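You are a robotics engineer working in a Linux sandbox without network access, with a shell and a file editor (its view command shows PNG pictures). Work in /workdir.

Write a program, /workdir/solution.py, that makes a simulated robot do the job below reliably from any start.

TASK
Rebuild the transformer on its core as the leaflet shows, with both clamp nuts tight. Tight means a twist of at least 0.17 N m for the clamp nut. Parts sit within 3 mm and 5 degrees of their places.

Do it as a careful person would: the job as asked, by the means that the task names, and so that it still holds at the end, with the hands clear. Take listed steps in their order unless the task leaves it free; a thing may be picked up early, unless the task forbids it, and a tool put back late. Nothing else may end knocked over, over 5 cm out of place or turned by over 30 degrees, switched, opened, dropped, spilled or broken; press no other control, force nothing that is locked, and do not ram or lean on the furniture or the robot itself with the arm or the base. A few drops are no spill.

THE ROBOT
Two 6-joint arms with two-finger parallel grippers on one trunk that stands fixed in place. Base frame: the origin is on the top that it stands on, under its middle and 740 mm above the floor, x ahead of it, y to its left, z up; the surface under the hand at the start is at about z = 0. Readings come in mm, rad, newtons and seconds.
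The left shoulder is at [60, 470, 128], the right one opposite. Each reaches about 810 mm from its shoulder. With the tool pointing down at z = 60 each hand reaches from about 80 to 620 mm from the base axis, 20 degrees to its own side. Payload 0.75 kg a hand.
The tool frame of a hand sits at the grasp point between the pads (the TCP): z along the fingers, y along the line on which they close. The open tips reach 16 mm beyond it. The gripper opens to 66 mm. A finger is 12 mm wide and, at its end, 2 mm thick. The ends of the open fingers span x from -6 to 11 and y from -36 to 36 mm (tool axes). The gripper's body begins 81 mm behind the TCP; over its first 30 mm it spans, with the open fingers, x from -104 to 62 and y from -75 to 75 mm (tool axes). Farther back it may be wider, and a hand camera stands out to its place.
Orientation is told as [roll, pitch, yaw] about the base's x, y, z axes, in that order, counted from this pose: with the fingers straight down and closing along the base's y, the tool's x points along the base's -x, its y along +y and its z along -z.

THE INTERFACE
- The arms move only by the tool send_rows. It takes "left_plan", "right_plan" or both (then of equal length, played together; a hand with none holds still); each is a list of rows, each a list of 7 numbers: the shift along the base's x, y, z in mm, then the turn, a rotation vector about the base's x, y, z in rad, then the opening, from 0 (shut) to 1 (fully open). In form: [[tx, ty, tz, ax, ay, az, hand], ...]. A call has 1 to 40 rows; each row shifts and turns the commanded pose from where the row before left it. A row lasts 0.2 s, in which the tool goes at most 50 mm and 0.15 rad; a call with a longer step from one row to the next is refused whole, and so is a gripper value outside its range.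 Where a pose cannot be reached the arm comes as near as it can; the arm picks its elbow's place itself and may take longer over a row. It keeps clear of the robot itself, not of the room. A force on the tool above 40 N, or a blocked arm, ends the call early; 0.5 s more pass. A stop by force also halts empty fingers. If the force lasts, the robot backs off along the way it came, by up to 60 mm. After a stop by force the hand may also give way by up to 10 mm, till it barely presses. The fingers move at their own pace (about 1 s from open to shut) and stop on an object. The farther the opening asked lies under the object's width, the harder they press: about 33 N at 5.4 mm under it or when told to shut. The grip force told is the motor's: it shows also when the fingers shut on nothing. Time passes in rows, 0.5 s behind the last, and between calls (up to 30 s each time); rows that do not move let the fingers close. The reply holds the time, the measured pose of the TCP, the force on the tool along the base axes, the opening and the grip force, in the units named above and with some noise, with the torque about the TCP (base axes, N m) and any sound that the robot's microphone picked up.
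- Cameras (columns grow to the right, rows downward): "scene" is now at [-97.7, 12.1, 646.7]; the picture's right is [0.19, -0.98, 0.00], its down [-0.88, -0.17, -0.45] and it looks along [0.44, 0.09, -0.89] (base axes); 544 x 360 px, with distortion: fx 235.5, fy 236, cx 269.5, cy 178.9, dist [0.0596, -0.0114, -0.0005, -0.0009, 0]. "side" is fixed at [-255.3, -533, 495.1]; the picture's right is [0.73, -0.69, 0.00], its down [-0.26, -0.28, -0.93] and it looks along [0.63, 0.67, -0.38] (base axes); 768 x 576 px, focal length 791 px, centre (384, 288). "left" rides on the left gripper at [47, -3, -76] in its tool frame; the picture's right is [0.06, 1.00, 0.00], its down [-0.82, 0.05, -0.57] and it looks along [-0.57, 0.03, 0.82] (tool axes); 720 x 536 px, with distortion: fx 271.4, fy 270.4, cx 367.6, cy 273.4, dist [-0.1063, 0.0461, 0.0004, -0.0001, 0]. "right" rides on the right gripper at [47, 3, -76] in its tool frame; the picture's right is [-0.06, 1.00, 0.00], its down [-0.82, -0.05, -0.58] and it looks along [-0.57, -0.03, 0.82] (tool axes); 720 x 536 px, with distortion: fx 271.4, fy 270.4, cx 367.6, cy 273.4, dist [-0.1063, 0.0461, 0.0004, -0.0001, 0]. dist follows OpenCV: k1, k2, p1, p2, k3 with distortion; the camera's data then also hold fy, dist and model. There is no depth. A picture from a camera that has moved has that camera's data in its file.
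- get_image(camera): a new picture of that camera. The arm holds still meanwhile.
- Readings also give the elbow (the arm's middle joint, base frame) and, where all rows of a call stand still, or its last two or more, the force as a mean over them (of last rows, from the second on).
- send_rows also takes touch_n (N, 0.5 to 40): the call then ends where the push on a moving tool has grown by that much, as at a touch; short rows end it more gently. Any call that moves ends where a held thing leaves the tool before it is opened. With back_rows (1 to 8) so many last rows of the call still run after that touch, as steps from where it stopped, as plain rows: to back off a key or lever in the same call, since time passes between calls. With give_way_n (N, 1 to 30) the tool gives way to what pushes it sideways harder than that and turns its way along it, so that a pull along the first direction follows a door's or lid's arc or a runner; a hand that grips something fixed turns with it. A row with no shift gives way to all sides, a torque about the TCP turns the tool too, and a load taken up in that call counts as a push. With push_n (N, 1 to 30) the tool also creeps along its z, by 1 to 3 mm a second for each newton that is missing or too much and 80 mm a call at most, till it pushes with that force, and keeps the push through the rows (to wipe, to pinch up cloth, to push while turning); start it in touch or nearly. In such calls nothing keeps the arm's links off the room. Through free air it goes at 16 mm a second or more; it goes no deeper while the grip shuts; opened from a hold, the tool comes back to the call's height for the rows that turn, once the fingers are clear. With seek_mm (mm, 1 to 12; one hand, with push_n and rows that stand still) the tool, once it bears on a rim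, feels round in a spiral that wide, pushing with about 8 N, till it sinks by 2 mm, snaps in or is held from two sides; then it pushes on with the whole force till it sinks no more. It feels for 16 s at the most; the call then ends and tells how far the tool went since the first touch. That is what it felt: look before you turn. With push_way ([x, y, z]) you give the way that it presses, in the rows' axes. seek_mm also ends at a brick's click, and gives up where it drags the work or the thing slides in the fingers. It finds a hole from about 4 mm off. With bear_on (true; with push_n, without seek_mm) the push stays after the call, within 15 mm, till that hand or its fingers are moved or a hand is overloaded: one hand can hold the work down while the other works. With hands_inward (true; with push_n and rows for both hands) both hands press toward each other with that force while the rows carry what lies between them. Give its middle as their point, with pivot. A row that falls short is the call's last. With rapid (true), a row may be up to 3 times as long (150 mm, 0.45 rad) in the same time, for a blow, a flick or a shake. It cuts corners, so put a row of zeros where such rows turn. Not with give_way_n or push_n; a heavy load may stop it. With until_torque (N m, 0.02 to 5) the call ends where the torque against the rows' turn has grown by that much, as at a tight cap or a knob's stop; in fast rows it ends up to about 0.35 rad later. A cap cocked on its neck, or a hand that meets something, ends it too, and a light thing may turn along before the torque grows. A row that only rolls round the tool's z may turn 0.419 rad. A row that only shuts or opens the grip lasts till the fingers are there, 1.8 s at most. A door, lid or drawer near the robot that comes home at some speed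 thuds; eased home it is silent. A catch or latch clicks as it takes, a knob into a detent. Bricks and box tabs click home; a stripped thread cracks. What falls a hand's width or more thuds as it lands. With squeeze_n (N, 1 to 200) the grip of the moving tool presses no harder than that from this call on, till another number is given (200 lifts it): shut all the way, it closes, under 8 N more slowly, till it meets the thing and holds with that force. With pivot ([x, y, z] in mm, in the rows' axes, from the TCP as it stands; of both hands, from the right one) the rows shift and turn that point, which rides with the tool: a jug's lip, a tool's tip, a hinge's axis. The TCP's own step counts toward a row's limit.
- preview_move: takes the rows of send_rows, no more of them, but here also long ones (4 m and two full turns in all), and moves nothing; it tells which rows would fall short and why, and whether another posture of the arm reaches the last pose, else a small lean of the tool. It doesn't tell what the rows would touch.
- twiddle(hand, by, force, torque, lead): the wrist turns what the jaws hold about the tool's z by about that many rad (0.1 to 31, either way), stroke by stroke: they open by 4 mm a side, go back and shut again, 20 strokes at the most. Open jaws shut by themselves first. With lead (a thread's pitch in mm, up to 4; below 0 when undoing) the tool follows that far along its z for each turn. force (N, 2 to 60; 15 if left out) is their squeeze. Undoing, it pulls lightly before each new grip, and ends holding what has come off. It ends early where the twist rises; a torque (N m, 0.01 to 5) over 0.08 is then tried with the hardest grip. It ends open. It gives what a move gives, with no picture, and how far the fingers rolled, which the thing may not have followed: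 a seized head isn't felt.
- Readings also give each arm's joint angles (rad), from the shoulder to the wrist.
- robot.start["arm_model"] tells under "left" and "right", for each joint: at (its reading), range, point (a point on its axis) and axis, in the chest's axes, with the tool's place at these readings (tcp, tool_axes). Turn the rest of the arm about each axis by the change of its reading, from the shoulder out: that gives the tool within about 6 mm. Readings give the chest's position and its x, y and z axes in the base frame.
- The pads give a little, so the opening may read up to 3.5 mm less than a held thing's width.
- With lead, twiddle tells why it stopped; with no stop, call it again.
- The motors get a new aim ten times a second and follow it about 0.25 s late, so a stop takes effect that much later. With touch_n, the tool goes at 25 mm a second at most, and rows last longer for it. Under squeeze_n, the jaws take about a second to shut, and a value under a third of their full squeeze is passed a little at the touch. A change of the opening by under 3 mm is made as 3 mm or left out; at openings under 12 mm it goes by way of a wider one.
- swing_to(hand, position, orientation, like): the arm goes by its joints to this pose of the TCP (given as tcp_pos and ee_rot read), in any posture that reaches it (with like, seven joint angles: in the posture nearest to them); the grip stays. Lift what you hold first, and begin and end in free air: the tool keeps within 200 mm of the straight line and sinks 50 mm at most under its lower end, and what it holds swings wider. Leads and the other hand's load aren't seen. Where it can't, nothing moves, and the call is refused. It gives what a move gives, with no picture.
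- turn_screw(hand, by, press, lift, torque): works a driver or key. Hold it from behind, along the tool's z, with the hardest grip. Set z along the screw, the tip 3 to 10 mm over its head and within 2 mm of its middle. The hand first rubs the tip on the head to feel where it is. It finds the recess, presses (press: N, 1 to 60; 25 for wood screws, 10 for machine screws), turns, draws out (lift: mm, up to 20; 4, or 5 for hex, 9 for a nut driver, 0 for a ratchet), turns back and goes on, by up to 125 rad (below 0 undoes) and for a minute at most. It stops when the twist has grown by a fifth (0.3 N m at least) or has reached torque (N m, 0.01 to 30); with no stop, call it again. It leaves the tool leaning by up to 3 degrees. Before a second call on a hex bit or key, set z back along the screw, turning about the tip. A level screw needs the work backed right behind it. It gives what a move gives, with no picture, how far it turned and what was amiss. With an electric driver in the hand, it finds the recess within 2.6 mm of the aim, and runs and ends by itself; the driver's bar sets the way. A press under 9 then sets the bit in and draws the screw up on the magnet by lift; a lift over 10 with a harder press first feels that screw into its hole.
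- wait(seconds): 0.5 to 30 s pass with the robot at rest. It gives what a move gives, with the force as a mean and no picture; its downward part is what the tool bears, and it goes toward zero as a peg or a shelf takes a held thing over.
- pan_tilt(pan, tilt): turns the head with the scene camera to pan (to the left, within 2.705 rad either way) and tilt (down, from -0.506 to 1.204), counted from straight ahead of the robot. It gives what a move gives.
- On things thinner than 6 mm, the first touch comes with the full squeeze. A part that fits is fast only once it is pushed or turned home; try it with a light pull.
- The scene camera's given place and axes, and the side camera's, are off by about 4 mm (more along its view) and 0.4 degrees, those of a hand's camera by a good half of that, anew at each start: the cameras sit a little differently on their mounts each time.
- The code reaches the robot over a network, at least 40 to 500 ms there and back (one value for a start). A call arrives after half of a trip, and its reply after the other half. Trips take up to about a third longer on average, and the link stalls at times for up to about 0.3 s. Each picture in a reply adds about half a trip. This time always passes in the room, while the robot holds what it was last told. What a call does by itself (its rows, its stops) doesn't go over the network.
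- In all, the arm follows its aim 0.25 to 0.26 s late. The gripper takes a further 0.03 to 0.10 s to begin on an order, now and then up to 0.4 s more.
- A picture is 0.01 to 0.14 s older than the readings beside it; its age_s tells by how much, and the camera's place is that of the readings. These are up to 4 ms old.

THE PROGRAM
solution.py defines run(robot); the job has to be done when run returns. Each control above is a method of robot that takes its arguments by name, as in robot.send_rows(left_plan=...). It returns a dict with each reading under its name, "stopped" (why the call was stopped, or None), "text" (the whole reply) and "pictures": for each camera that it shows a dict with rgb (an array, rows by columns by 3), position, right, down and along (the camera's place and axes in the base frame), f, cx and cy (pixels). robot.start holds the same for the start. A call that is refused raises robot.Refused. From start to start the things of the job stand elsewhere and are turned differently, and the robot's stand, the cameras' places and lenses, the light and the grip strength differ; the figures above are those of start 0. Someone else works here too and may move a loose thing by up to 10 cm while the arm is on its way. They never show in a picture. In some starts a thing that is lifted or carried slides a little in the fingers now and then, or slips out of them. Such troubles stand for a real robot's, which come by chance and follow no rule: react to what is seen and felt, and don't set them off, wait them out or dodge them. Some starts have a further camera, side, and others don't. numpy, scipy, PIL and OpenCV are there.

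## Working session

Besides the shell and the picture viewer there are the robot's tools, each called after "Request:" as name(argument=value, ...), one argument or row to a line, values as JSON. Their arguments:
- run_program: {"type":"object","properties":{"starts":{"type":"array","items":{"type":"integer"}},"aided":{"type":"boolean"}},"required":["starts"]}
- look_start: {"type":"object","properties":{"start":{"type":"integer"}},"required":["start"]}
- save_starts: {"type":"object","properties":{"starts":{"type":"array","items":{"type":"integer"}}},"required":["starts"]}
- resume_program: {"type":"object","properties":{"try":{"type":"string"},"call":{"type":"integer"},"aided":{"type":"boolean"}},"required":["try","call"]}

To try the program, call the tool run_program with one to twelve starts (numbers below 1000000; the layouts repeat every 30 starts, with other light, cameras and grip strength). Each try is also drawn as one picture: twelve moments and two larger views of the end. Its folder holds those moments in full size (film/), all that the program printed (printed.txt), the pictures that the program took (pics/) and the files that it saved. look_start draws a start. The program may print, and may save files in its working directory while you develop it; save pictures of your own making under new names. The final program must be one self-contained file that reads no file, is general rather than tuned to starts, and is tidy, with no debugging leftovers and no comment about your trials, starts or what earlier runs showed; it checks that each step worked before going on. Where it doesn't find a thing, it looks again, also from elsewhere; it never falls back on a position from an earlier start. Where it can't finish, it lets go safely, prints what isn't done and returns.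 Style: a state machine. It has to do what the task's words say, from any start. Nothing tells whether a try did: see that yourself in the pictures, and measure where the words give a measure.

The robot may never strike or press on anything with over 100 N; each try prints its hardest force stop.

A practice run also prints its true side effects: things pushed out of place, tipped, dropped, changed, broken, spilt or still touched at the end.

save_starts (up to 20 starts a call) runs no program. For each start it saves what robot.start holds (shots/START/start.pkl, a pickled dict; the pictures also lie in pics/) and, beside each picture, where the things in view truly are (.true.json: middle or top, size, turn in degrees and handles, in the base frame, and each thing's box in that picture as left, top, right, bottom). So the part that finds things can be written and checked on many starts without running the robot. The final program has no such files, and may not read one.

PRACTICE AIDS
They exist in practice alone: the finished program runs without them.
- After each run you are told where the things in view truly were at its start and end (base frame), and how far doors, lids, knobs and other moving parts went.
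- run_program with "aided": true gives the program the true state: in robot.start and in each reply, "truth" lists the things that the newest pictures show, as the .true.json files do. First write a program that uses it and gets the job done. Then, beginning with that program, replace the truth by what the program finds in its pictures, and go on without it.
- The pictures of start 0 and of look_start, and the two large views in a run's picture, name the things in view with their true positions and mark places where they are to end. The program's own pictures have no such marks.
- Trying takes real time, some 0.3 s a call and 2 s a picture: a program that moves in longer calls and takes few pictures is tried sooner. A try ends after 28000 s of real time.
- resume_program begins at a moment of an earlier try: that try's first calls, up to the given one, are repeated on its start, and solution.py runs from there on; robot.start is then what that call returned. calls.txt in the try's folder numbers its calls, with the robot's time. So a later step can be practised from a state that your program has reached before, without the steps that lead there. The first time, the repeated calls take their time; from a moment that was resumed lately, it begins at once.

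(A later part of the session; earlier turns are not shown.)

Request:
run_program(
  starts=[17,0,1,2,4,5,7,12,23,25,26,27],
  aided=true,
)

```text
start 17: the program ran to its end; ended at 1201 s after 796 calls; force stops 0; side effects: none; picture: runs/041_start17/film.png
truly, at the start (base frame, mm): transformer core middle [371.0, 28.0, 53.0], turned -94.0 degrees; bare winding middle [290.0, 195.0, 10.0], turned 161.0 degrees; taped winding middle [392.0, -163.0, 10.0], turned 107.0 degrees; iron yoke middle [239.0, -150.0, 8.0], turned 82.0 degrees; clamp bar middle [185.0, -11.0, 5.0], turned -42.0 degrees; small iron shunt middle [479.0, -118.0, 5.0], turned 114.0 degrees; small iron shunt middle [329.0, -245.0, 5.0], turned 27.0 degrees; clamp nut middle [388.0, 172.0, 7.0], turned 170.0 degrees; clamp nut middle [458.0, 33.0, 7.0], turned 137.0 degrees; leaflet middle [636.0, 74.0, 133.0], turned -84.0 degrees
truly, at the end (base frame, mm): transformer core middle [368.0, 29.0, 53.0], turned -93.0 degrees; bare winding middle [368.0, 28.0, 33.0], turned 87.0 degrees; taped winding middle [367.0, 29.0, 61.0], turned 87.0 degrees; iron yoke middle [368.0, 29.0, 79.0], turned 87.0 degrees; clamp bar middle [368.0, 29.0, 92.0], turned -93.0 degrees; small iron shunt middle [369.0, 53.0, 47.0], turned 88.0 degrees; small iron shunt middle [367.0, 5.0, 47.0], turned 87.0 degrees; clamp nut middle [365.0, -39.0, 104.0], turned 62.0 degrees; clamp nut middle [371.0, 97.0, 104.0], turned 22.0 degrees
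c796 Done: all parts are seated and both nuts are tight.
real 1344 s

start 0: the program ran to its end; ended at 1867 s after 1089 calls; force stops 0; side effects: none; picture: runs/041_start0/film.png
truly, at the start (base frame, mm): transformer core middle [378.0, 6.0, 53.0], turned -99.0 degrees; bare winding middle [185.0, 239.0, 10.0], turned -40.0 degrees; taped winding middle [203.0, 6.0, 10.0], turned 174.0 degrees; iron yoke middle [364.0, 213.0, 8.0], turned -132.0 degrees; clamp bar middle [468.0, 90.0, 5.0], turned -90.0 degrees; small iron shunt middle [260.0, 122.0, 5.0], turned 100.0 degrees; small iron shunt middle [440.0, -139.0, 5.0], turned -158.0 degrees; clamp nut middle [443.0, -211.0, 7.0], turned 48.0 degrees; clamp nut middle [257.0, -84.0, 7.0], turned -138.0 degrees; leaflet middle [665.0, 39.0, 133.0], turned -89.0 degrees
truly, at the end (base frame, mm): transformer core middle [353.0, 32.0, 53.0], turned -95.0 degrees; bare winding middle [352.0, 32.0, 33.0], turned -95.0 degrees; taped winding middle [352.0, 31.0, 61.0], turned 85.0 degrees; iron yoke middle [352.0, 32.0, 79.0], turned 85.0 degrees; clamp bar middle [352.0, 31.0, 92.0], turned -95.0 degrees; small iron shunt middle [350.0, 8.0, 47.0], turned 85.0 degrees; small iron shunt middle [354.0, 55.0, 47.0], turned -95.0 degrees; clamp nut middle [359.0, 99.0, 104.0], turned -86.0 degrees; clamp nut middle [346.0, -36.0, 104.0], turned -144.0 degrees
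c830 TIGHTEN: the fingers don't get hold of the nut
c1089 Done: all parts are seated and both nuts are tight.
real 2260 s

start 1: the program ran to its end; ended at 1202 s after 860 calls; force stops 0; side effects: none; picture: runs/041_start1/film.png
truly, at the start (base frame, mm): transformer core middle [229.0, 151.0, 53.0], turned -100.0 degrees; bare winding middle [452.0, 261.0, 10.0], turned -57.0 degrees; taped winding middle [228.0, -154.0, 10.0], turned 176.0 degrees; iron yoke middle [361.0, 118.0, 8.0], turned 75.0 degrees; clamp bar middle [484.0, 21.0, 5.0], turned 116.0 degrees; small iron shunt middle [491.0, -163.0, 5.0], turned 134.0 degrees; small iron shunt middle [406.0, -157.0, 5.0], turned 158.0 degrees; clamp nut middle [400.0, -22.0, 7.0], turned -3.0 degrees; clamp nut middle [287.0, -83.0, 7.0], turned -119.0 degrees; leaflet middle [671.0, 47.0, 133.0], turned -89.0 degrees
truly, at the end (base frame, mm): transformer core middle [226.0, 151.0, 53.0], turned -102.0 degrees; bare winding middle [226.0, 151.0, 33.0], turned -101.0 degrees; taped winding middle [226.0, 150.0, 61.0], turned -102.0 degrees; iron yoke middle [226.0, 151.0, 80.0], turned 78.0 degrees; clamp bar middle [226.0, 150.0, 93.0], turned -102.0 degrees; small iron shunt middle [230.0, 175.0, 47.0], turned -102.0 degrees; small iron shunt middle [221.0, 128.0, 47.0], turned -102.0 degrees; clamp nut middle [240.0, 218.0, 107.0], turned -74.0 degrees; clamp nut middle [212.0, 84.0, 103.0], turned 44.0 degrees
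c650 RUN_NUT: the nut doesn't run down
c860 Done: all parts are seated and both nuts are tight.
real 1386 s

start 2: the program ran to its end; ended at 984 s after 672 calls; force stops 0; side effects: none; picture: runs/041_start2/film.png
truly, at the start (base frame, mm): transformer core middle [299.0, 0.0, 53.0], turned -21.0 degrees; bare winding middle [289.0, 270.0, 10.0], turned 90.0 degrees; taped winding middle [325.0, -157.0, 10.0], turned 153.0 degrees; iron yoke middle [413.0, 276.0, 8.0], turned 43.0 degrees; clamp bar middle [464.0, 48.0, 5.0], turned -84.0 degrees; small iron shunt middle [317.0, -267.0, 5.0], turned -66.0 degrees; small iron shunt middle [514.0, -195.0, 5.0], turned -131.0 degrees; clamp nut middle [335.0, 198.0, 7.0], turned -46.0 degrees; clamp nut middle [233.0, -109.0, 7.0], turned -4.0 degrees; leaflet middle [654.0, 57.0, 133.0], turned -88.0 degrees
truly, at the end (base frame, mm): transformer core middle [299.0, -1.0, 53.0], turned -24.0 degrees; bare winding middle [299.0, -1.0, 33.0], turned 156.0 degrees; taped winding middle [299.0, -1.0, 61.0], turned 156.0 degrees; iron yoke middle [300.0, -1.0, 79.0], turned -24.0 degrees; clamp bar middle [300.0, -1.0, 92.0], turned 156.0 degrees; small iron shunt middle [277.0, 8.0, 47.0], turned 156.0 degrees; small iron shunt middle [322.0, -11.0, 47.0], turned 156.0 degrees; clamp nut middle [237.0, 27.0, 104.0], turned 169.0 degrees; clamp nut middle [361.0, -29.0, 104.0], turned -102.0 degrees
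c59 TAKE: the shunt isn't where it was
c672 Done: all parts are seated and both nuts are tight.
real 1133 s

start 4: the program ran to its end; ended at 1445 s after 975 calls; force stops 0; side effects: none; picture: runs/041_start4/film.png
truly, at the start (base frame, mm): transformer core middle [119.0, 184.0, 53.0], turned 154.0 degrees; bare winding middle [332.0, 239.0, 10.0], turned -144.0 degrees; taped winding middle [243.0, -172.0, 10.0], turned -27.0 degrees; iron yoke middle [142.0, 14.0, 8.0], turned -112.0 degrees; clamp bar middle [379.0, 58.0, 5.0], turned -99.0 degrees; small iron shunt middle [56.0, -87.0, 5.0], turned 60.0 degrees; small iron shunt middle [304.0, -73.0, 5.0], turned -122.0 degrees; clamp nut middle [404.0, 206.0, 7.0], turned 82.0 degrees; clamp nut middle [389.0, -207.0, 7.0], turned -54.0 degrees; leaflet middle [538.0, 57.0, 133.0], turned -90.0 degrees
truly, at the end (base frame, mm): transformer core middle [120.0, 161.0, 53.0], turned 156.0 degrees; bare winding middle [120.0, 161.0, 33.0], turned 156.0 degrees; taped winding middle [120.0, 161.0, 61.0], turned 157.0 degrees; iron yoke middle [121.0, 161.0, 79.0], turned -23.0 degrees; clamp bar middle [120.0, 161.0, 92.0], turned -23.0 degrees; small iron shunt middle [99.0, 171.0, 47.0], turned -23.0 degrees; small iron shunt middle [143.0, 151.0, 47.0], turned 156.0 degrees; clamp nut middle [183.0, 134.0, 104.0], turned 71.0 degrees; clamp nut middle [58.0, 188.0, 104.0], turned 154.0 degrees
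c154 TAKE: the shunt isn't where it was
c975 Done: all parts are seated and both nuts are tight.
real 1812 s

start 5: the program ran to its end; ended at 8137 s after 5244 calls; force stops 0; side effects: none; picture: runs/041_start5/film.png
truly, at the start (base frame, mm): transformer core middle [391.0, 15.0, 53.0], turned 81.0 degrees; bare winding middle [419.0, 222.0, 10.0], turned 86.0 degrees; taped winding middle [202.0, -103.0, 10.0], turned -105.0 degrees; iron yoke middle [290.0, 232.0, 8.0], turned 137.0 degrees; clamp bar middle [523.0, 203.0, 5.0], turned 93.0 degrees; small iron shunt middle [284.0, -103.0, 5.0], turned 82.0 degrees; small iron shunt middle [358.0, -303.0, 5.0], turned 152.0 degrees; clamp nut middle [223.0, 62.0, 7.0], turned -82.0 degrees; clamp nut middle [419.0, -242.0, 7.0], turned -168.0 degrees; leaflet middle [605.0, -137.0, 133.0], turned -87.0 degrees
truly, at the end (base frame, mm): transformer core middle [365.0, 38.0, 53.0], turned 82.0 degrees; bare winding middle [365.0, 37.0, 33.0], turned 82.0 degrees; taped winding middle [364.0, 38.0, 61.0], turned 82.0 degrees; iron yoke middle [364.0, 38.0, 79.0], turned 82.0 degrees; clamp bar middle [365.0, 38.0, 92.0], turned 81.0 degrees; small iron shunt middle [360.0, 15.0, 47.0], turned 82.0 degrees; small iron shunt middle [368.0, 61.0, 47.0], turned 81.0 degrees; clamp nut middle [375.0, 105.0, 105.0], turned 153.0 degrees; clamp nut middle [355.0, -29.0, 104.0], turned -23.0 degrees; leaflet middle [605.0, -137.0, 133.0], turned -87.0 degrees
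c148 SET_DOWN: the part slipped out of the fingers
c375 the nut rests on the rim
c505 CARRY: the part slipped out of the fingers
c737 RUN_NUT: the nut doesn't run down
c952 RUN_NUT: the nut doesn't run down
c1152 RUN_NUT: the nut doesn't run down
c1355 RUN_NUT: the nut doesn't run down
c1564 RUN_NUT: the nut doesn't run down
c1749 RUN_NUT: the nut doesn't run down
c1968 RUN_NUT: the nut doesn't run down
c2138 TIGHTEN: the nut doesn't hold 0.145 N m
c2336 RUN_NUT: the nut doesn't run down
c2533 RUN_NUT: the nut doesn't run down
c2754 RUN_NUT: the nut doesn't run down
c2959 RUN_NUT: the nut doesn't run down
c3163 RUN_NUT: the nut doesn't run down
c3318 TIGHTEN: the nut doesn't hold 0.145 N m
c3643 TIGHTEN: the nut doesn't hold 0.17 N m
c3841 RUN_NUT: the nut doesn't run down
c4138 TIGHTEN: the nut doesn't hold 0.17 N m
c4305 TIGHTEN: the nut doesn't hold 0.145 N m
c4461 TIGHTEN: the nut doesn't hold 0.145 N m
c4648 TIGHTEN: the nut doesn't hold 0.145 N m
c5244 Done: all parts are seated and both nuts are tight.
real 8980 s

start 7: the program ran to its end; ended at 3076 s after 2121 calls; force stops 0; side effects: none; picture: runs/041_start7/film.png
truly, at the start (base frame, mm): transformer core middle [388.0, 51.0, 53.0], turned 91.0 degrees; bare winding middle [347.0, 229.0, 10.0], turned 132.0 degrees; taped winding middle [496.0, 103.0, 10.0], turned -167.0 degrees; iron yoke middle [374.0, -107.0, 8.0], turned 101.0 degrees; clamp bar middle [166.0, -40.0, 5.0], turned 76.0 degrees; small iron shunt middle [421.0, -209.0, 5.0], turned -159.0 degrees; small iron shunt middle [276.0, 108.0, 5.0], turned 148.0 degrees; clamp nut middle [497.0, -5.0, 7.0], turned 108.0 degrees; clamp nut middle [430.0, -86.0, 7.0], turned 107.0 degrees; leaflet middle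 [664.0, 44.0, 133.0], turned -90.0 degrees
truly, at the end (base frame, mm): transformer core middle [352.0, 49.0, 53.0], turned 80.0 degrees; bare winding middle [353.0, 49.0, 33.0], turned 80.0 degrees; taped winding middle [352.0, 50.0, 61.0], turned 80.0 degrees; iron yoke middle [353.0, 49.0, 79.0], turned 80.0 degrees; clamp bar middle [351.0, 49.0, 92.0], turned 80.0 degrees; small iron shunt middle [357.0, 72.0, 47.0], turned 80.0 degrees; small iron shunt middle [348.0, 25.0, 47.0], turned 81.0 degrees; clamp nut middle [364.0, 116.0, 104.0], turned -72.0 degrees; clamp nut middle [340.0, -18.0, 104.0], turned -22.0 degrees
c276 the clamp bar rests on the rim
c406 TAKE: the nut isn't where it was
c861 TIGHTEN: the nut doesn't hold 0.17 N m
c1138 TIGHTEN: the nut doesn't hold 0.17 N m
c1751 TIGHTEN: the nut doesn't hold 0.17 N m
c2121 Done: all parts are seated and both nuts are tight.
real 4067 s

start 12: the program ran to its end; ended at 2203 s after 1534 calls; force stops 0; side effects: none; picture: runs/041_start12/film.png
truly, at the start (base frame, mm): transformer core middle [417.0, 37.0, 53.0], turned -81.0 degrees; bare winding middle [275.0, 84.0, 10.0], turned 51.0 degrees; taped winding middle [433.0, -151.0, 10.0], turned 69.0 degrees; iron yoke middle [255.0, -22.0, 8.0], turned 28.0 degrees; clamp bar middle [427.0, 293.0, 5.0], turned -27.0 degrees; small iron shunt middle [468.0, -219.0, 5.0], turned 104.0 degrees; small iron shunt middle [316.0, -128.0, 5.0], turned 39.0 degrees; clamp nut middle [512.0, 131.0, 7.0], turned -25.0 degrees; clamp nut middle [533.0, -59.0, 7.0], turned 160.0 degrees; leaflet middle [670.0, 44.0, 133.0], turned -91.0 degrees
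truly, at the end (base frame, mm): transformer core middle [372.0, 90.0, 53.0], turned -108.0 degrees; bare winding middle [373.0, 91.0, 33.0], turned 72.0 degrees; taped winding middle [372.0, 91.0, 61.0], turned -109.0 degrees; iron yoke middle [373.0, 90.0, 79.0], turned 71.0 degrees; clamp bar middle [372.0, 91.0, 92.0], turned -108.0 degrees; small iron shunt middle [380.0, 114.0, 47.0], turned 71.0 degrees; small iron shunt middle [364.0, 68.0, 47.0], turned 71.0 degrees; clamp nut middle [351.0, 26.0, 104.0], turned -34.0 degrees; clamp nut middle [394.0, 155.0, 104.0], turned -36.0 degrees
c838 TIGHTEN: the nut doesn't hold 0.17 N m
c1043 TIGHTEN: the nut doesn't hold 0.17 N m
c1534 Done: all parts are seated and both nuts are tight.
real 2836 s

start 23: the program ran to its end; ended at 1107 s after 764 calls; force stops 0; side effects: none; picture: runs/041_start23/film.png
truly, at the start (base frame, mm): transformer core middle [264.0, -16.0, 53.0], turned 104.0 degrees; bare winding middle [302.0, 304.0, 10.0], turned -35.0 degrees; taped winding middle [390.0, -182.0, 10.0], turned -149.0 degrees; iron yoke middle [331.0, 158.0, 8.0], turned -136.0 degrees; clamp bar middle [421.0, 69.0, 5.0], turned -81.0 degrees; small iron shunt middle [420.0, -94.0, 5.0], turned 91.0 degrees; small iron shunt middle [304.0, -286.0, 5.0], turned -113.0 degrees; clamp nut middle [523.0, 214.0, 7.0], turned 136.0 degrees; clamp nut middle [283.0, -188.0, 7.0], turned -140.0 degrees; leaflet middle [625.0, -62.0, 133.0], turned -91.0 degrees
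truly, at the end (base frame, mm): transformer core middle [264.0, -16.0, 53.0], turned 103.0 degrees; bare winding middle [264.0, -15.0, 33.0], turned -77.0 degrees; taped winding middle [264.0, -15.0, 61.0], turned -77.0 degrees; iron yoke middle [264.0, -16.0, 79.0], turned -76.0 degrees; clamp bar middle [264.0, -16.0, 92.0], turned -77.0 degrees; small iron shunt middle [257.0, 8.0, 47.0], turned 103.0 degrees; small iron shunt middle [269.0, -39.0, 47.0], turned -77.0 degrees; clamp nut middle [248.0, 50.0, 104.0], turned -65.0 degrees; clamp nut middle [280.0, -82.0, 104.0], turned 143.0 degrees
c536 TIGHTEN: the nut doesn't hold 0.145 N m
c764 Done: all parts are seated and both nuts are tight.
real 1398 s

start 25: the program ran to its end; ended at 1143 s after 796 calls; force stops 0; side effects: none; picture: runs/041_start25/film.png
truly, at the start (base frame, mm): transformer core middle [250.0, 31.0, 53.0], turned -113.0 degrees; bare winding middle [590.0, 187.0, 10.0], turned -108.0 degrees; taped winding middle [437.0, -196.0, 10.0], turned 166.0 degrees; iron yoke middle [327.0, 224.0, 8.0], turned -110.0 degrees; clamp bar middle [472.0, 66.0, 5.0], turned 104.0 degrees; small iron shunt middle [200.0, -117.0, 5.0], turned -53.0 degrees; small iron shunt middle [388.0, 2.0, 5.0], turned 153.0 degrees; clamp nut middle [421.0, -116.0, 7.0], turned 54.0 degrees; clamp nut middle [481.0, -51.0, 7.0], turned 139.0 degrees; leaflet middle [652.0, -86.0, 133.0], turned -96.0 degrees
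truly, at the end (base frame, mm): transformer core middle [249.0, 30.0, 53.0], turned -112.0 degrees; bare winding middle [249.0, 31.0, 33.0], turned 68.0 degrees; taped winding middle [249.0, 30.0, 61.0], turned -113.0 degrees; iron yoke middle [249.0, 30.0, 79.0], turned -111.0 degrees; clamp bar middle [249.0, 29.0, 92.0], turned 68.0 degrees; small iron shunt middle [240.0, 8.0, 47.0], turned -112.0 degrees; small iron shunt middle [258.0, 51.0, 47.0], turned 67.0 degrees; clamp nut middle [223.0, -33.0, 104.0], turned 160.0 degrees; clamp nut middle [275.0, 93.0, 104.0], turned -101.0 degrees
c796 Done: all parts are seated and both nuts are tight.
real 1411 s

start 26: the program ran to its end; ended at 1368 s after 911 calls; force stops 0; side effects: none; picture: runs/041_start26/film.png
truly, at the start (base frame, mm): transformer core middle [300.0, -206.0, 53.0], turned 74.0 degrees; bare winding middle [347.0, 109.0, 10.0], turned -39.0 degrees; taped winding middle [348.0, -9.0, 10.0], turned 171.0 degrees; iron yoke middle [320.0, 237.0, 8.0], turned 149.0 degrees; clamp bar middle [487.0, 106.0, 5.0], turned 81.0 degrees; small iron shunt middle [255.0, 14.0, 5.0], turned -22.0 degrees; small iron shunt middle [239.0, 106.0, 5.0], turned -126.0 degrees; clamp nut middle [412.0, 225.0, 7.0], turned 97.0 degrees; clamp nut middle [397.0, -78.0, 7.0], turned -101.0 degrees; leaflet middle [651.0, -2.0, 133.0], turned -89.0 degrees
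truly, at the end (base frame, mm): transformer core middle [299.0, -206.0, 53.0], turned 73.0 degrees; bare winding middle [299.0, -207.0, 33.0], turned -107.0 degrees; taped winding middle [299.0, -206.0, 61.0], turned -107.0 degrees; iron yoke middle [300.0, -206.0, 79.0], turned 73.0 degrees; clamp bar middle [299.0, -206.0, 92.0], turned 73.0 degrees; small iron shunt middle [293.0, -229.0, 47.0], turned -107.0 degrees; small iron shunt middle [307.0, -183.0, 47.0], turned -107.0 degrees; clamp nut middle [319.0, -141.0, 104.0], turned -64.0 degrees; clamp nut middle [280.0, -271.0, 104.0], turned -138.0 degrees
c595 TIGHTEN: the nut doesn't hold 0.145 N m
c911 Done: all parts are seated and both nuts are tight.
real 1765 s

start 27: the program ran to its end; ended at 1542 s after 1039 calls; force stops 0; side effects: none; picture: runs/041_start27/film.png
truly, at the start (base frame, mm): transformer core middle [351.0, -26.0, 53.0], turned -87.0 degrees; bare winding middle [470.0, 102.0, 10.0], turned 68.0 degrees; taped winding middle [489.0, -146.0, 10.0], turned 140.0 degrees; iron yoke middle [201.0, 51.0, 8.0], turned 63.0 degrees; clamp bar middle [270.0, 270.0, 5.0], turned -123.0 degrees; small iron shunt middle [266.0, -146.0, 5.0], turned 168.0 degrees; small iron shunt middle [469.0, 15.0, 5.0], turned 149.0 degrees; clamp nut middle [452.0, 277.0, 7.0], turned -161.0 degrees; clamp nut middle [346.0, -293.0, 7.0], turned -65.0 degrees; leaflet middle [667.0, 9.0, 133.0], turned -89.0 degrees
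truly, at the end (base frame, mm): transformer core middle [346.0, -25.0, 53.0], turned -87.0 degrees; bare winding middle [346.0, -25.0, 33.0], turned 93.0 degrees; taped winding middle [346.0, -25.0, 61.0], turned -88.0 degrees; iron yoke middle [347.0, -25.0, 79.0], turned 92.0 degrees; clamp bar middle [347.0, -26.0, 92.0], turned -87.0 degrees; small iron shunt middle [348.0, -49.0, 47.0], turned -87.0 degrees; small iron shunt middle [346.0, -1.0, 47.0], turned 93.0 degrees; clamp nut middle [343.0, 43.0, 104.0], turned 46.0 degrees; clamp nut middle [349.0, -93.0, 104.0], turned 88.0 degrees
c1039 Done: all parts are seated and both nuts are tight.
real 1914 s
```

```bash
cd /workdir && for s in 17 2 25 0 4 27; do echo "--- $s"; grep "STROKE\|!!\|FULL\|== RUN_NUT\|== TIGHTEN" runs/041_start$s/dev.txt | cut -c1-330; done
```

```text
--- 17
== RUN_NUT call 374 578s t=566 
== RUN_NUT call 513 792s t=780 
== TIGHTEN call 587 926s t=905 
  STROKE left sq21 (0.145,) 283:0.05 271:0.05 260:0.03 248:0.04 237:0.05 226:0.11 222:0.14 222:0.09 222:0.12 222:0.18 222:0.13 221:0.22 218:0.24 w-2.5 z96.5 21 calls
  STROKE left sq21 pressed 208:0.14 197:0.17 186:0.16 175:0.14 164:0.15 w0.6 z95.5 16 calls
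  STROKE left sq21 pressed 156:0.12 146:0.11 135:0.11 125:0.10 114:0.17 w1.4 z95.3 14 calls
  STROKE left sq21 (0.17,) 114:0.20 114:0.15 114:0.19 114:0.15 114:0.14 114:0.21 w-1.9 z100.6 17 calls
== RUN_NUT call 675 1118s t=1038 
== TIGHTEN call 677 1122s t=1040 
  STROKE right sq21 (0.145,) 281:0.13 281:0.10 281:0.17 281:0.18 281:0.14 281:0.14 281:0.07 281:0.18 w0.2 z101.5 22 calls
  STROKE right sq21 pressed 270:0.09 259:0.08 248:0.07 238:0.12 226:0.16 w0.7 z95.8 23 calls
  STROKE right sq22 pressed 222:0.10 215:0.17 207:0.09 w2.7 z96.0 17 calls
  STROKE right sq21 pressed 198:0.10 187:0.09 176:0.13 166:0.14 155:0.20 w0.5 z95.8 24 calls
  STROKE right sq21 (0.17,) 155:0.18 155:0.20 155:0.14 155:0.16 155:0.19 w1.5 z100.5 28 calls
!! Done: all parts are seated and both nuts are tight.
--- 2
!! TAKE: the shunt isn't where it was
== RUN_NUT call 287 463s t=422 
== RUN_NUT call 405 658s t=604 
== TIGHTEN call 505 822s t=755 
  STROKE left sq28 (0.145,) 311:0.15 303:0.20 302:0.17 300:0.24 w-4.3 z99.3 13 calls
  STROKE left sq27 pressed 290:0.08 279:0.06 268:0.08 257:0.08 247:0.20 w0.2 z95.1 25 calls
  STROKE left sq27 pressed 236:0.07 225:0.11 214:0.10 204:0.12 193:0.15 w0.6 z95.1 22 calls
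  STROKE left sq27 (0.17,) 193:0.22 193:0.23 193:0.15 193:0.16 193:0.24 w-0.2 z101.3 18 calls
== RUN_NUT call 598 994s t=883 
== TIGHTEN call 599 996s t=884 
  STROKE right sq26 (0.145,) 30:0.21 30:0.17 30:0.17 w-0.1 z102.4 13 calls
  STROKE right sq27 pressed 19:0.05 8:0.09 357:0.13 347:0.22 336:0.19 w-0.3 z95.3 17 calls
  STROKE right sq27 pressed 326:0.09 315:0.13 304:0.12 293:0.19 282:0.19 w0.3 z95.4 18 calls
  STROKE right sq27 (0.17,) 282:0.21 282:0.20 282:0.19 w1.2 z100.4 20 calls
!! Done: all parts are seated and both nuts are tight.
--- 25
== RUN_NUT call 311 462s t=427 
== RUN_NUT call 432 671s t=621 
== TIGHTEN call 507 803s t=739 
  STROKE left sq18 (0.145,) 229:0.02 217:0.08 206:0.04 195:0.07 183:0.03 172:0.00 161:0.06 151:0.10 149:0.13 149:0.10 148:0.15 147:0.17 146:0.09 145:0.11 145:0.14 144:0.16 143:0.13 143:0.11 142:0.13 142:0.11 142:0.14 141:0.21 w-2.8 z98.3 42 calls
  STROKE left sq18 pressed 134:0.15 124:0.22 114:0.24 w2.6 z95.3 17 calls
  STROKE left sq18 pressed 105:0.10 94:0.08 83:0.07 72:0.13 61:0.19 w0.0 z95.3 21 calls
  STROKE left sq19 pressed 54:0.15 43:0.12 32:0.09 21:0.12 11:0.20 w0.4 z95.0 16 calls
  STROKE left sq18 (0.17,) 11:0.07 11:0.23 11:0.17 11:0.16 11:0.13 11:0.13 11:0.16 11:0.19 11:0.26 w-4.7 z99.9 21 calls
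== RUN_NUT call 637 1081s t=924 
== TIGHTEN call 639 1086s t=926 
  STROKE right sq17 (0.145,) 26:0.12 25:0.19 25:0.19 25:0.15 25:0.12 24:0.09 24:0.14 24:0.15 23:0.18 w-3.8 z102.3 20 calls
  STROKE right sq19 pressed 12:0.08 2:0.15 351:0.20 340:0.20 329:0.25 w-0.6 z95.6 16 calls
  STROKE right sq19 pressed 319:0.15 308:0.16 297:0.21 287:0.21 277:0.27 w0.3 z95.5 16 calls
  STROKE right sq18 (0.17,) 277:0.19 277:0.15 277:0.13 277:0.16 277:0.12 277:0.19 277:0.10 277:0.11 277:0.16 277:0.14 277:0.12 276:0.22 w-1.5 z102.8 25 calls
== RUN_NUT call 730 1288s t=1050 
== TIGHTEN call 731 1290s t=1051 
  FULL GRIP TEST
  STROKE right sq32 (0.24,) 276:0.23 276:0.25 275:0.20 275:0.28 274:0.25 274:0.21 273:0.24 273:0.19 273:0.25 272:0.31 w2.9 z99.8 30 calls
== RUN_NUT call 774 1371s t=1112 
== TIGHTEN call 775 1374s t=1113 
  FULL GRIP TEST
  STROKE left sq32 (0.24,) 11:0.23 11:0.25 11:0.31 11:0.27 11:0.30 w-1.3 z100.1 16 calls
!! Done: all parts are seated and both nuts are tight.
--- 0
== RUN_NUT call 286 509s t=490 
== RUN_NUT call 403 721s t=703 
== TIGHTEN call 501 898s t=880 
  STROKE left sq20 (0.145,) 155:0.03 143:0.05 132:0.02 121:0.06 111:0.06 103:0.09 96:0.07 94:0.10 93:0.08 92:0.10 90:0.07 89:0.04 88:0.13 86:0.13 85:0.11 84:0.12 83:0.12 82:0.13 82:0.10 81:0.09 80:0.04 80:0.14 79:0.13 79:0.13 79:0.09 78:0.11 78:0.08 77:0.20 76:0.13 76:0.13 76:0.14 75:0.10 74:0.15 74:0.16 74:0.13 73:0.09 73:0.11 
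  STROKE left sq19 pressed 68:0.13 60:0.12 w2.7 z95.2 13 calls
  STROKE left sq18 pressed 55:0.09 45:0.03 34:0.07 24:0.11 14:0.12 w1.4 z95.1 20 calls
  STROKE left sq19 pressed 13:0.14 7:0.15 w3.2 z94.9 18 calls
  STROKE left sq19 (0.17,) 7:0.11 7:0.12 7:0.10 7:0.12 7:0.18 8:0.10 7:0.12 7:0.25 7:0.11 7:0.14 7:0.16 7:0.13 7:0.18 7:0.12 7:0.10 7:0.09 7:0.14 7:0.21 7:0.22 w-4.7 z97.9 49 calls
== RUN_NUT call 741 1448s t=1280 
== TIGHTEN call 742 1450s t=1282 
  STROKE right sq18 (0.145,) 288:0.13 288:0.07 286:0.08 286:0.09 285:0.08 284:0.10 283:0.07 282:0.10 281:0.10 280:0.06 279:0.06 275:0.03 263:0.07 252:0.05 240:0.08 233:-0.00 222:0.06 211:0.06 200:0.06 188:0.05 177:0.04 177:0.15 176:0.13 176:0.05 175:0.13 174:0.14 174:0.08 173:0.13 173:0.12 172:0.09 172:0.11 171:0.16 171:0.07 170
!! TIGHTEN: the fingers don't get hold of the nut
== RUN_NUT call 846 1724s t=1471 
== TIGHTEN call 847 1726s t=1472 
  STROKE right sq20 (0.145,) 163:0.15 163:0.12 163:0.11 162:0.13 162:0.16 161:0.17 161:0.11 160:0.11 160:0.13 159:0.10 159:0.18 w-2.9 z100.6 34 calls
  STROKE right sq18 pressed 148:0.10 138:0.22 127:0.18 116:0.26 105:0.24 w0.7 z95.8 19 calls
  STROKE right sq18 pressed 96:0.09 87:0.10 81:0.12 71:0.14 65:0.20 w3.1 z95.9 17 calls
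  STROKE right sq18 (0.17,) 65:0.13 65:0.14 65:0.07 64:0.19 64:0.19 64:0.19 w2.4 z99.5 27 calls
== RUN_NUT call 958 1955s t=1648 
== TIGHTEN call 959 1957s t=1649 
  FULL GRIP TEST
  STROKE right sq33 (0.24,) 63:0.22 62:0.17 62:0.22 61:0.21 61:0.15 60:0.20 59:0.23 59:0.18 59:0.18 57:0.28 57:0.21 56:0.22 56:0.21 55:0.15 55:0.18 54:0.20 53:0.23 52:0.23 52:0.23 51:0.19 51:0.25 50:0.24 39:0.06 30:0.20 22:0.09 10:0.10 359:0.13 348:0.12 336:0.04 325:0.04 313:0.07 311:0.27 311:0.32 w3.4 z96.0 89 calls
== RUN_NUT call 1064 2204s t=1825 
== TIGHTEN call 1065 2207s t=1826 
  FULL GRIP TEST
  STROKE left sq33 (0.24,) 9:0.20 9:0.28 9:0.19 9:0.22 9:0.28 9:0.34 w-4.4 z99.5 19 calls
!! Done: all parts are seated and both nuts are tight.
--- 4
!! TAKE: the shunt isn't where it was
== RUN_NUT call 336 532s t=501 
== RUN_NUT call 447 721s t=679 
== TIGHTEN call 522 864s t=804 
  STROKE left sq20 (0.145,) 165:0.03 154:0.03 143:0.04 131:0.06 120:0.02 112:0.10 108:0.10 102:0.12 102:0.07 101:0.07 100:0.07 100:0.09 100:0.09 99:0.09 99:0.05 99:0.14 98:0.14 98:0.15 97:0.10 97:0.13 97:0.07 96:0.08 96:0.11 96:0.10 95:0.10 95:0.16 94:0.17 94:0.07 94:0.12 93:0.13 93:0.15 93:0.06 92:0.12 92:0.14 92:0.13 92:0.15 9
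  STROKE left sq19 pressed 81:0.26 71:0.30 61:0.31 51:0.25 42:0.30 w-0.4 z96.0 16 calls
  STROKE left sq18 pressed 39:0.22 30:0.18 22:0.26 w-2.5 z96.0 15 calls
  STROKE left sq19 pressed 16:0.21 7:0.26 1:0.29 356:0.32 w-2.8 z96.1 14 calls
  STROKE left sq18 (0.17,) 357:0.16 357:0.07 357:0.15 357:0.11 357:0.06 357:0.07 357:0.11 357:0.08 357:0.18 357:0.12 357:0.12 357:0.12 357:0.15 357:0.12 357:0.05 357:0.19 357:0.14 357:0.15 357:0.13 357:0.20 w-4.0 z100.1 44 calls
== RUN_NUT call 724 1314s t=1095 
== TIGHTEN call 725 1316s t=1096 
  STROKE left sq19 (0.145,) 33:0.09 33:0.14 33:0.11 33:0.12 32:0.13 32:0.10 32:0.12 32:0.21 31:0.12 31:0.08 31:0.10 30:0.11 30:0.16 30:0.15 30:0.12 30:0.13 29:0.19 w-1.5 z98.0 34 calls
  STROKE left sq19 pressed 19:0.12 8:0.13 358:0.15 347:0.20 337:0.23 w0.9 z95.9 19 calls
  STROKE left sq18 pressed 327:0.07 316:0.12 305:0.12 294:0.14 283:0.21 w0.3 z95.9 15 calls
  STROKE left sq17 (0.17,) 284:0.05 284:0.22 283:0.16 283:0.11 283:0.12 283:0.15 283:0.06 283:0.09 283:0.12 283:0.12 283:0.08 283:0.10 283:0.13 283:0.13 283:0.15 283:0.11 283:0.14 283:0.11 283:0.22 283:0.18 w-4.3 z96.3 47 calls
== RUN_NUT call 852 1587s t=1275 
== TIGHTEN call 853 1588s t=1276 
  FULL GRIP TEST
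  STROKE left sq33 (0.24,) 357:0.21 357:0.17 357:0.19 357:0.27 357:0.30 357:0.23 357:0.19 357:0.20 357:0.26 w-1.9 z98.4 30 calls
== RUN_NUT call 896 1654s t=1331 
== TIGHTEN call 897 1656s t=1332 
  FULL GRIP TEST
  STROKE left sq33 (0.24,) 280:0.19 280:0.23 280:0.14 279:0.24 279:0.26 279:0.13 279:0.19 279:0.19 278:0.13 278:0.19 278:0.15 278:0.23 278:0.17 277:0.17 277:0.15 277:0.18 277:0.18 277:0.18 277:0.12 276:0.17 276:0.26 276:0.22 276:0.13 276:0.15 276:0.15 276:0.17 275:0.18 275:0.23 275:0.20 275:0.23 275:0.19 275:0.25 w-1.1 z97.9 73 
!! Done: all parts are seated and both nuts are tight.
--- 27
== RUN_NUT call 347 518s t=513 
== RUN_NUT call 479 717s t=709 
== TIGHTEN call 553 848s t=829 
  STROKE left sq18 (0.145,) 33:0.06 21:0.03 10:0.04 359:0.02 348:0.04 336:0.05 325:-0.00 314:0.03 303:0.04 291:0.04 280:0.03 270:0.04 259:0.07 248:0.09 243:0.06 243:0.09 243:0.11 242:0.06 242:0.14 241:0.14 241:0.19 241:0.08 241:0.10 241:0.13 241:0.12 241:0.06 240:0.16 237:0.17 w-3.6 z97.2 58 calls
  STROKE left sq19 pressed 228:0.11 217:0.10 206:0.12 195:0.15 184:0.10 w-0.4 z95.1 21 calls
  STROKE left sq18 pressed 174:0.12 163:0.10 152:0.09 141:0.15 130:0.10 w1.1 z95.0 18 calls
  STROKE left sq19 (0.17,) 130:0.14 130:0.12 130:0.13 130:0.14 130:0.17 130:0.19 130:0.26 130:0.18 w-2.7 z98.8 34 calls
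== RUN_NUT call 698 1150s t=1040 
== TIGHTEN call 699 1152s t=1041 
  STROKE right sq18 (0.145,) 31:0.16 31:0.12 31:0.13 31:0.12 31:0.08 22:0.01 10:0.04 359:0.02 347:0.04 336:0.05 325:0.03 314:0.06 303:0.09 293:0.08 283:0.10 275:0.14 265:0.11 254:0.10 244:0.12 244:0.13 244:0.08 244:0.16 244:0.17 w-4.6 z100.1 45 calls
  STROKE right sq18 pressed 236:0.13 226:0.15 215:0.20 206:0.23 199:0.11 w2.4 z94.8 19 calls
  STROKE right sq19 pressed 199:0.15 193:0.19 w3.2 z94.5 17 calls
  STROKE right sq18 pressed 192:0.17 188:0.20 183:0.20 175:0.31 175:0.25 w-4.5 z94.6 15 calls
  STROKE right sq19 (0.17,) 176:0.14 176:0.06 176:0.13 176:0.16 176:0.10 176:0.12 176:0.09 176:0.17 176:0.13 176:0.08 176:0.12 176:0.13 176:0.08 176:0.10 176:0.13 176:0.07 176:0.16 176:0.09 176:0.11 176:0.16 176:0.15 176:0.11 176:0.14 176:0.12 176:0.11 175:0.11 175:0.11 175:0.17 175:0.20 175:0.13 175:0.06 175:0.20 175:0.10 175:0
== RUN_NUT call 893 1626s t=1329 
== TIGHTEN call 894 1627s t=1330 
  FULL GRIP TEST
  STROKE right sq33 (0.24,) 175:0.24 175:0.21 175:0.22 175:0.25 175:0.23 175:0.18 175:0.21 175:0.28 175:0.18 175:0.22 175:0.19 175:0.16 175:0.19 175:0.21 175:0.20 175:0.22 175:0.17 175:0.21 175:0.13 175:0.21 175:0.25 175:0.18 175:0.20 175:0.25 175:0.08 175:0.22 175:0.18 175:0.19 175:0.29 175:0.23 175:0.20 175:0.17 175:0.17 175:0
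== RUN_NUT call 1005 1842s t=1492 
== TIGHTEN call 1006 1844s t=1493 
  FULL GRIP TEST
  STROKE left sq33 (0.24,) 133:0.26 133:0.16 133:0.24 133:0.17 133:0.22 133:0.23 133:0.16 133:0.15 133:0.21 133:0.20 133:0.28 133:0.26 w-3.9 z98.3 28 calls
!! Done: all parts are seated and both nuts are tight.
```

```bash
cd /workdir && for s in 1 23 26; do echo "--- $s"; grep "STROKE\|!!\|FULL\|== RUN_NUT\|== TIGHTEN" runs/041_start$s/dev.txt | cut -c1-200; done
```

```text
--- 1
== RUN_NUT call 358 557s t=529 
== RUN_NUT call 479 763s t=722 
!! RUN_NUT: the nut doesn't run down
== RUN_NUT call 663 1000s t=942 
== TIGHTEN call 664 1002s t=943 
  STROKE left sq29 (0.145,) 253:0.18 253:0.18 253:0.22 w0.3 z100.5 13 calls
  STROKE left sq30 pressed 242:0.06 232:0.08 220:0.05 209:0.06 199:0.10 w-0.9 z95.1 15 calls
  STROKE left sq29 pressed 189:0.09 178:0.05 168:0.01 156:0.10 146:0.08 w1.0 z95.1 21 calls
  STROKE left sq28 (0.17,) 146:0.13 146:0.22 146:0.15 146:0.18 146:0.19 146:0.18 w0.4 z99.6 22 calls
== RUN_NUT call 748 1153s t=1051 
== TIGHTEN call 750 1157s t=1053 
  STROKE left sq29 (0.145,) 157:0.10 156:0.18 155:0.10 155:0.10 154:0.14 154:0.17 153:0.07 153:0.13 152:0.17 w-0.4 z101.7 26 calls
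  STROKE left sq29 pressed 141:0.04 130:0.01 119:0.05 108:0.07 97:0.01 w-0.2 z97.2 18 calls
  STROKE left sq29 pressed 86:-0.00 76:0.08 64:0.02 53:0.08 42:0.08 w-1.0 z96.8 17 calls
  STROKE left sq29 (0.17,) 42:0.15 41:0.14 40:0.09 40:0.13 39:0.23 37:0.16 37:0.06 36:0.17 35:0.12 34:0.14 33:0.15 32:0.15 32:0.10 31:0.16 30:0.18 29:0.19 29:0.14 28:0.18 w-0.3 z102.0 44 calls
!! Done: all parts are seated and both nuts are tight.
--- 23
== RUN_NUT call 275 431s t=383 
== RUN_NUT call 397 605s t=557 
== TIGHTEN call 452 707s t=650 
!! TIGHTEN: the nut doesn't hold 0.145 N m
== RUN_NUT call 549 935s t=804 
== TIGHTEN call 550 937s t=806 
  STROKE right sq23 (0.145,) 27:0.05 16:0.00 4:-0.01 353:0.06 342:0.00 330:0.01 319:0.05 308:0.00 297:0.06 285:0.02 274:0.01 263:-0.01 251:-0.01 240:-0.01 229:0.04 218:0.05 207:0.00 195:0.02 184:0.02 
  STROKE right sq23 pressed 128:0.08 117:0.08 106:0.15 95:0.12 85:0.22 w-0.6 z95.6 22 calls
  STROKE right sq23 pressed 75:0.08 64:0.12 53:0.06 43:0.18 40:0.36 w-1.7 z95.5 20 calls
  STROKE right sq24 (0.17,) 40:0.13 40:0.18 40:0.20 40:0.15 40:0.19 40:0.09 40:0.12 40:0.22 w1.6 z100.0 33 calls
== RUN_NUT call 685 1212s t=995 
== TIGHTEN call 686 1214s t=996 
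  STROKE left sq23 (0.145,) 280:0.15 280:0.15 280:0.11 280:0.18 280:0.14 280:0.10 280:0.18 280:0.12 280:0.12 280:0.14 280:0.17 w0.4 z100.5 24 calls
  STROKE left sq23 pressed 270:0.17 259:0.17 249:0.24 238:0.19 230:0.21 w-1.0 z96.0 17 calls
  STROKE left sq23 pressed 221:0.17 210:0.14 200:0.23 196:0.25 192:0.26 w-3.1 z96.0 19 calls
  STROKE left sq23 (0.17,) 192:0.18 192:0.15 192:0.13 192:0.20 192:0.23 w-4.0 z98.7 13 calls
!! Done: all parts are seated and both nuts are tight.
--- 26
== RUN_NUT call 330 538s t=495 
== RUN_NUT call 447 737s t=678 
== TIGHTEN call 501 862s t=778 
!! TIGHTEN: the nut doesn't hold 0.145 N m
== RUN_NUT call 608 1117s t=942 
== TIGHTEN call 609 1119s t=943 
  STROKE right sq20 (0.145,) 236:0.01 224:0.03 213:0.04 201:-0.01 190:0.03 178:0.01 166:0.03 155:0.06 143:0.05 132:0.04 120:0.06 109:0.02 97:0.05 86:-0.02 74:0.02 63:0.01 51:-0.00 40:0.02 29:0.03 17:0
  STROKE right sq19 pressed 181:0.14 171:0.14 160:0.23 150:0.26 149:0.34 w-1.4 z95.5 17 calls
  STROKE right sq18 pressed 149:0.29 149:0.21 149:0.33 149:0.41 w-3.3 z95.5 18 calls
  STROKE right sq18 pressed 149:0.27 149:0.29 149:0.32 149:0.43 w-3.6 z95.5 14 calls
  STROKE right sq19 (0.17,) 150:0.16 150:0.19 150:0.11 150:0.18 150:0.13 150:0.16 150:0.17 150:0.11 150:0.17 149:0.22 w-3.0 z98.0 27 calls
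== RUN_NUT call 744 1448s t=1139 
== TIGHTEN call 745 1451s t=1140 
  STROKE right sq18 (0.145,) 314:0.16 314:0.20 314:0.17 w1.1 z100.2 17 calls
  STROKE right sq19 pressed 304:0.10 293:0.16 283:0.19 274:0.19 266:0.14 w-2.1 z95.4 15 calls
  STROKE right sq20 pressed 256:0.11 246:0.10 236:0.22 230:0.21 223:0.19 w-2.8 z95.5 16 calls
  STROKE right sq19 (0.17,) 223:0.16 223:0.18 223:0.12 223:0.15 223:0.10 223:0.10 223:0.21 223:0.16 223:0.13 223:0.14 223:0.12 223:0.15 223:0.13 223:0.13 223:0.14 223:0.13 223:0.12 223:0.18 w-0.2 z97.
== RUN_NUT call 848 1656s t=1281 
== TIGHTEN call 849 1657s t=1282 
  FULL GRIP TEST
  STROKE right sq33 (0.24,) 149:0.24 149:0.20 149:0.25 149:0.19 149:0.27 149:0.17 149:0.29 149:0.21 149:0.19 149:0.22 149:0.28 w0.4 z97.6 19 calls
== RUN_NUT call 880 1719s t=1326 
== TIGHTEN call 881 1721s t=1327 
  FULL GRIP TEST
  STROKE right sq33 (0.24,) 223:0.22 223:0.34 223:0.22 223:0.30 223:0.34 w-2.0 z98.8 25 calls
!! Done: all parts are seated and both nuts are tight.
```

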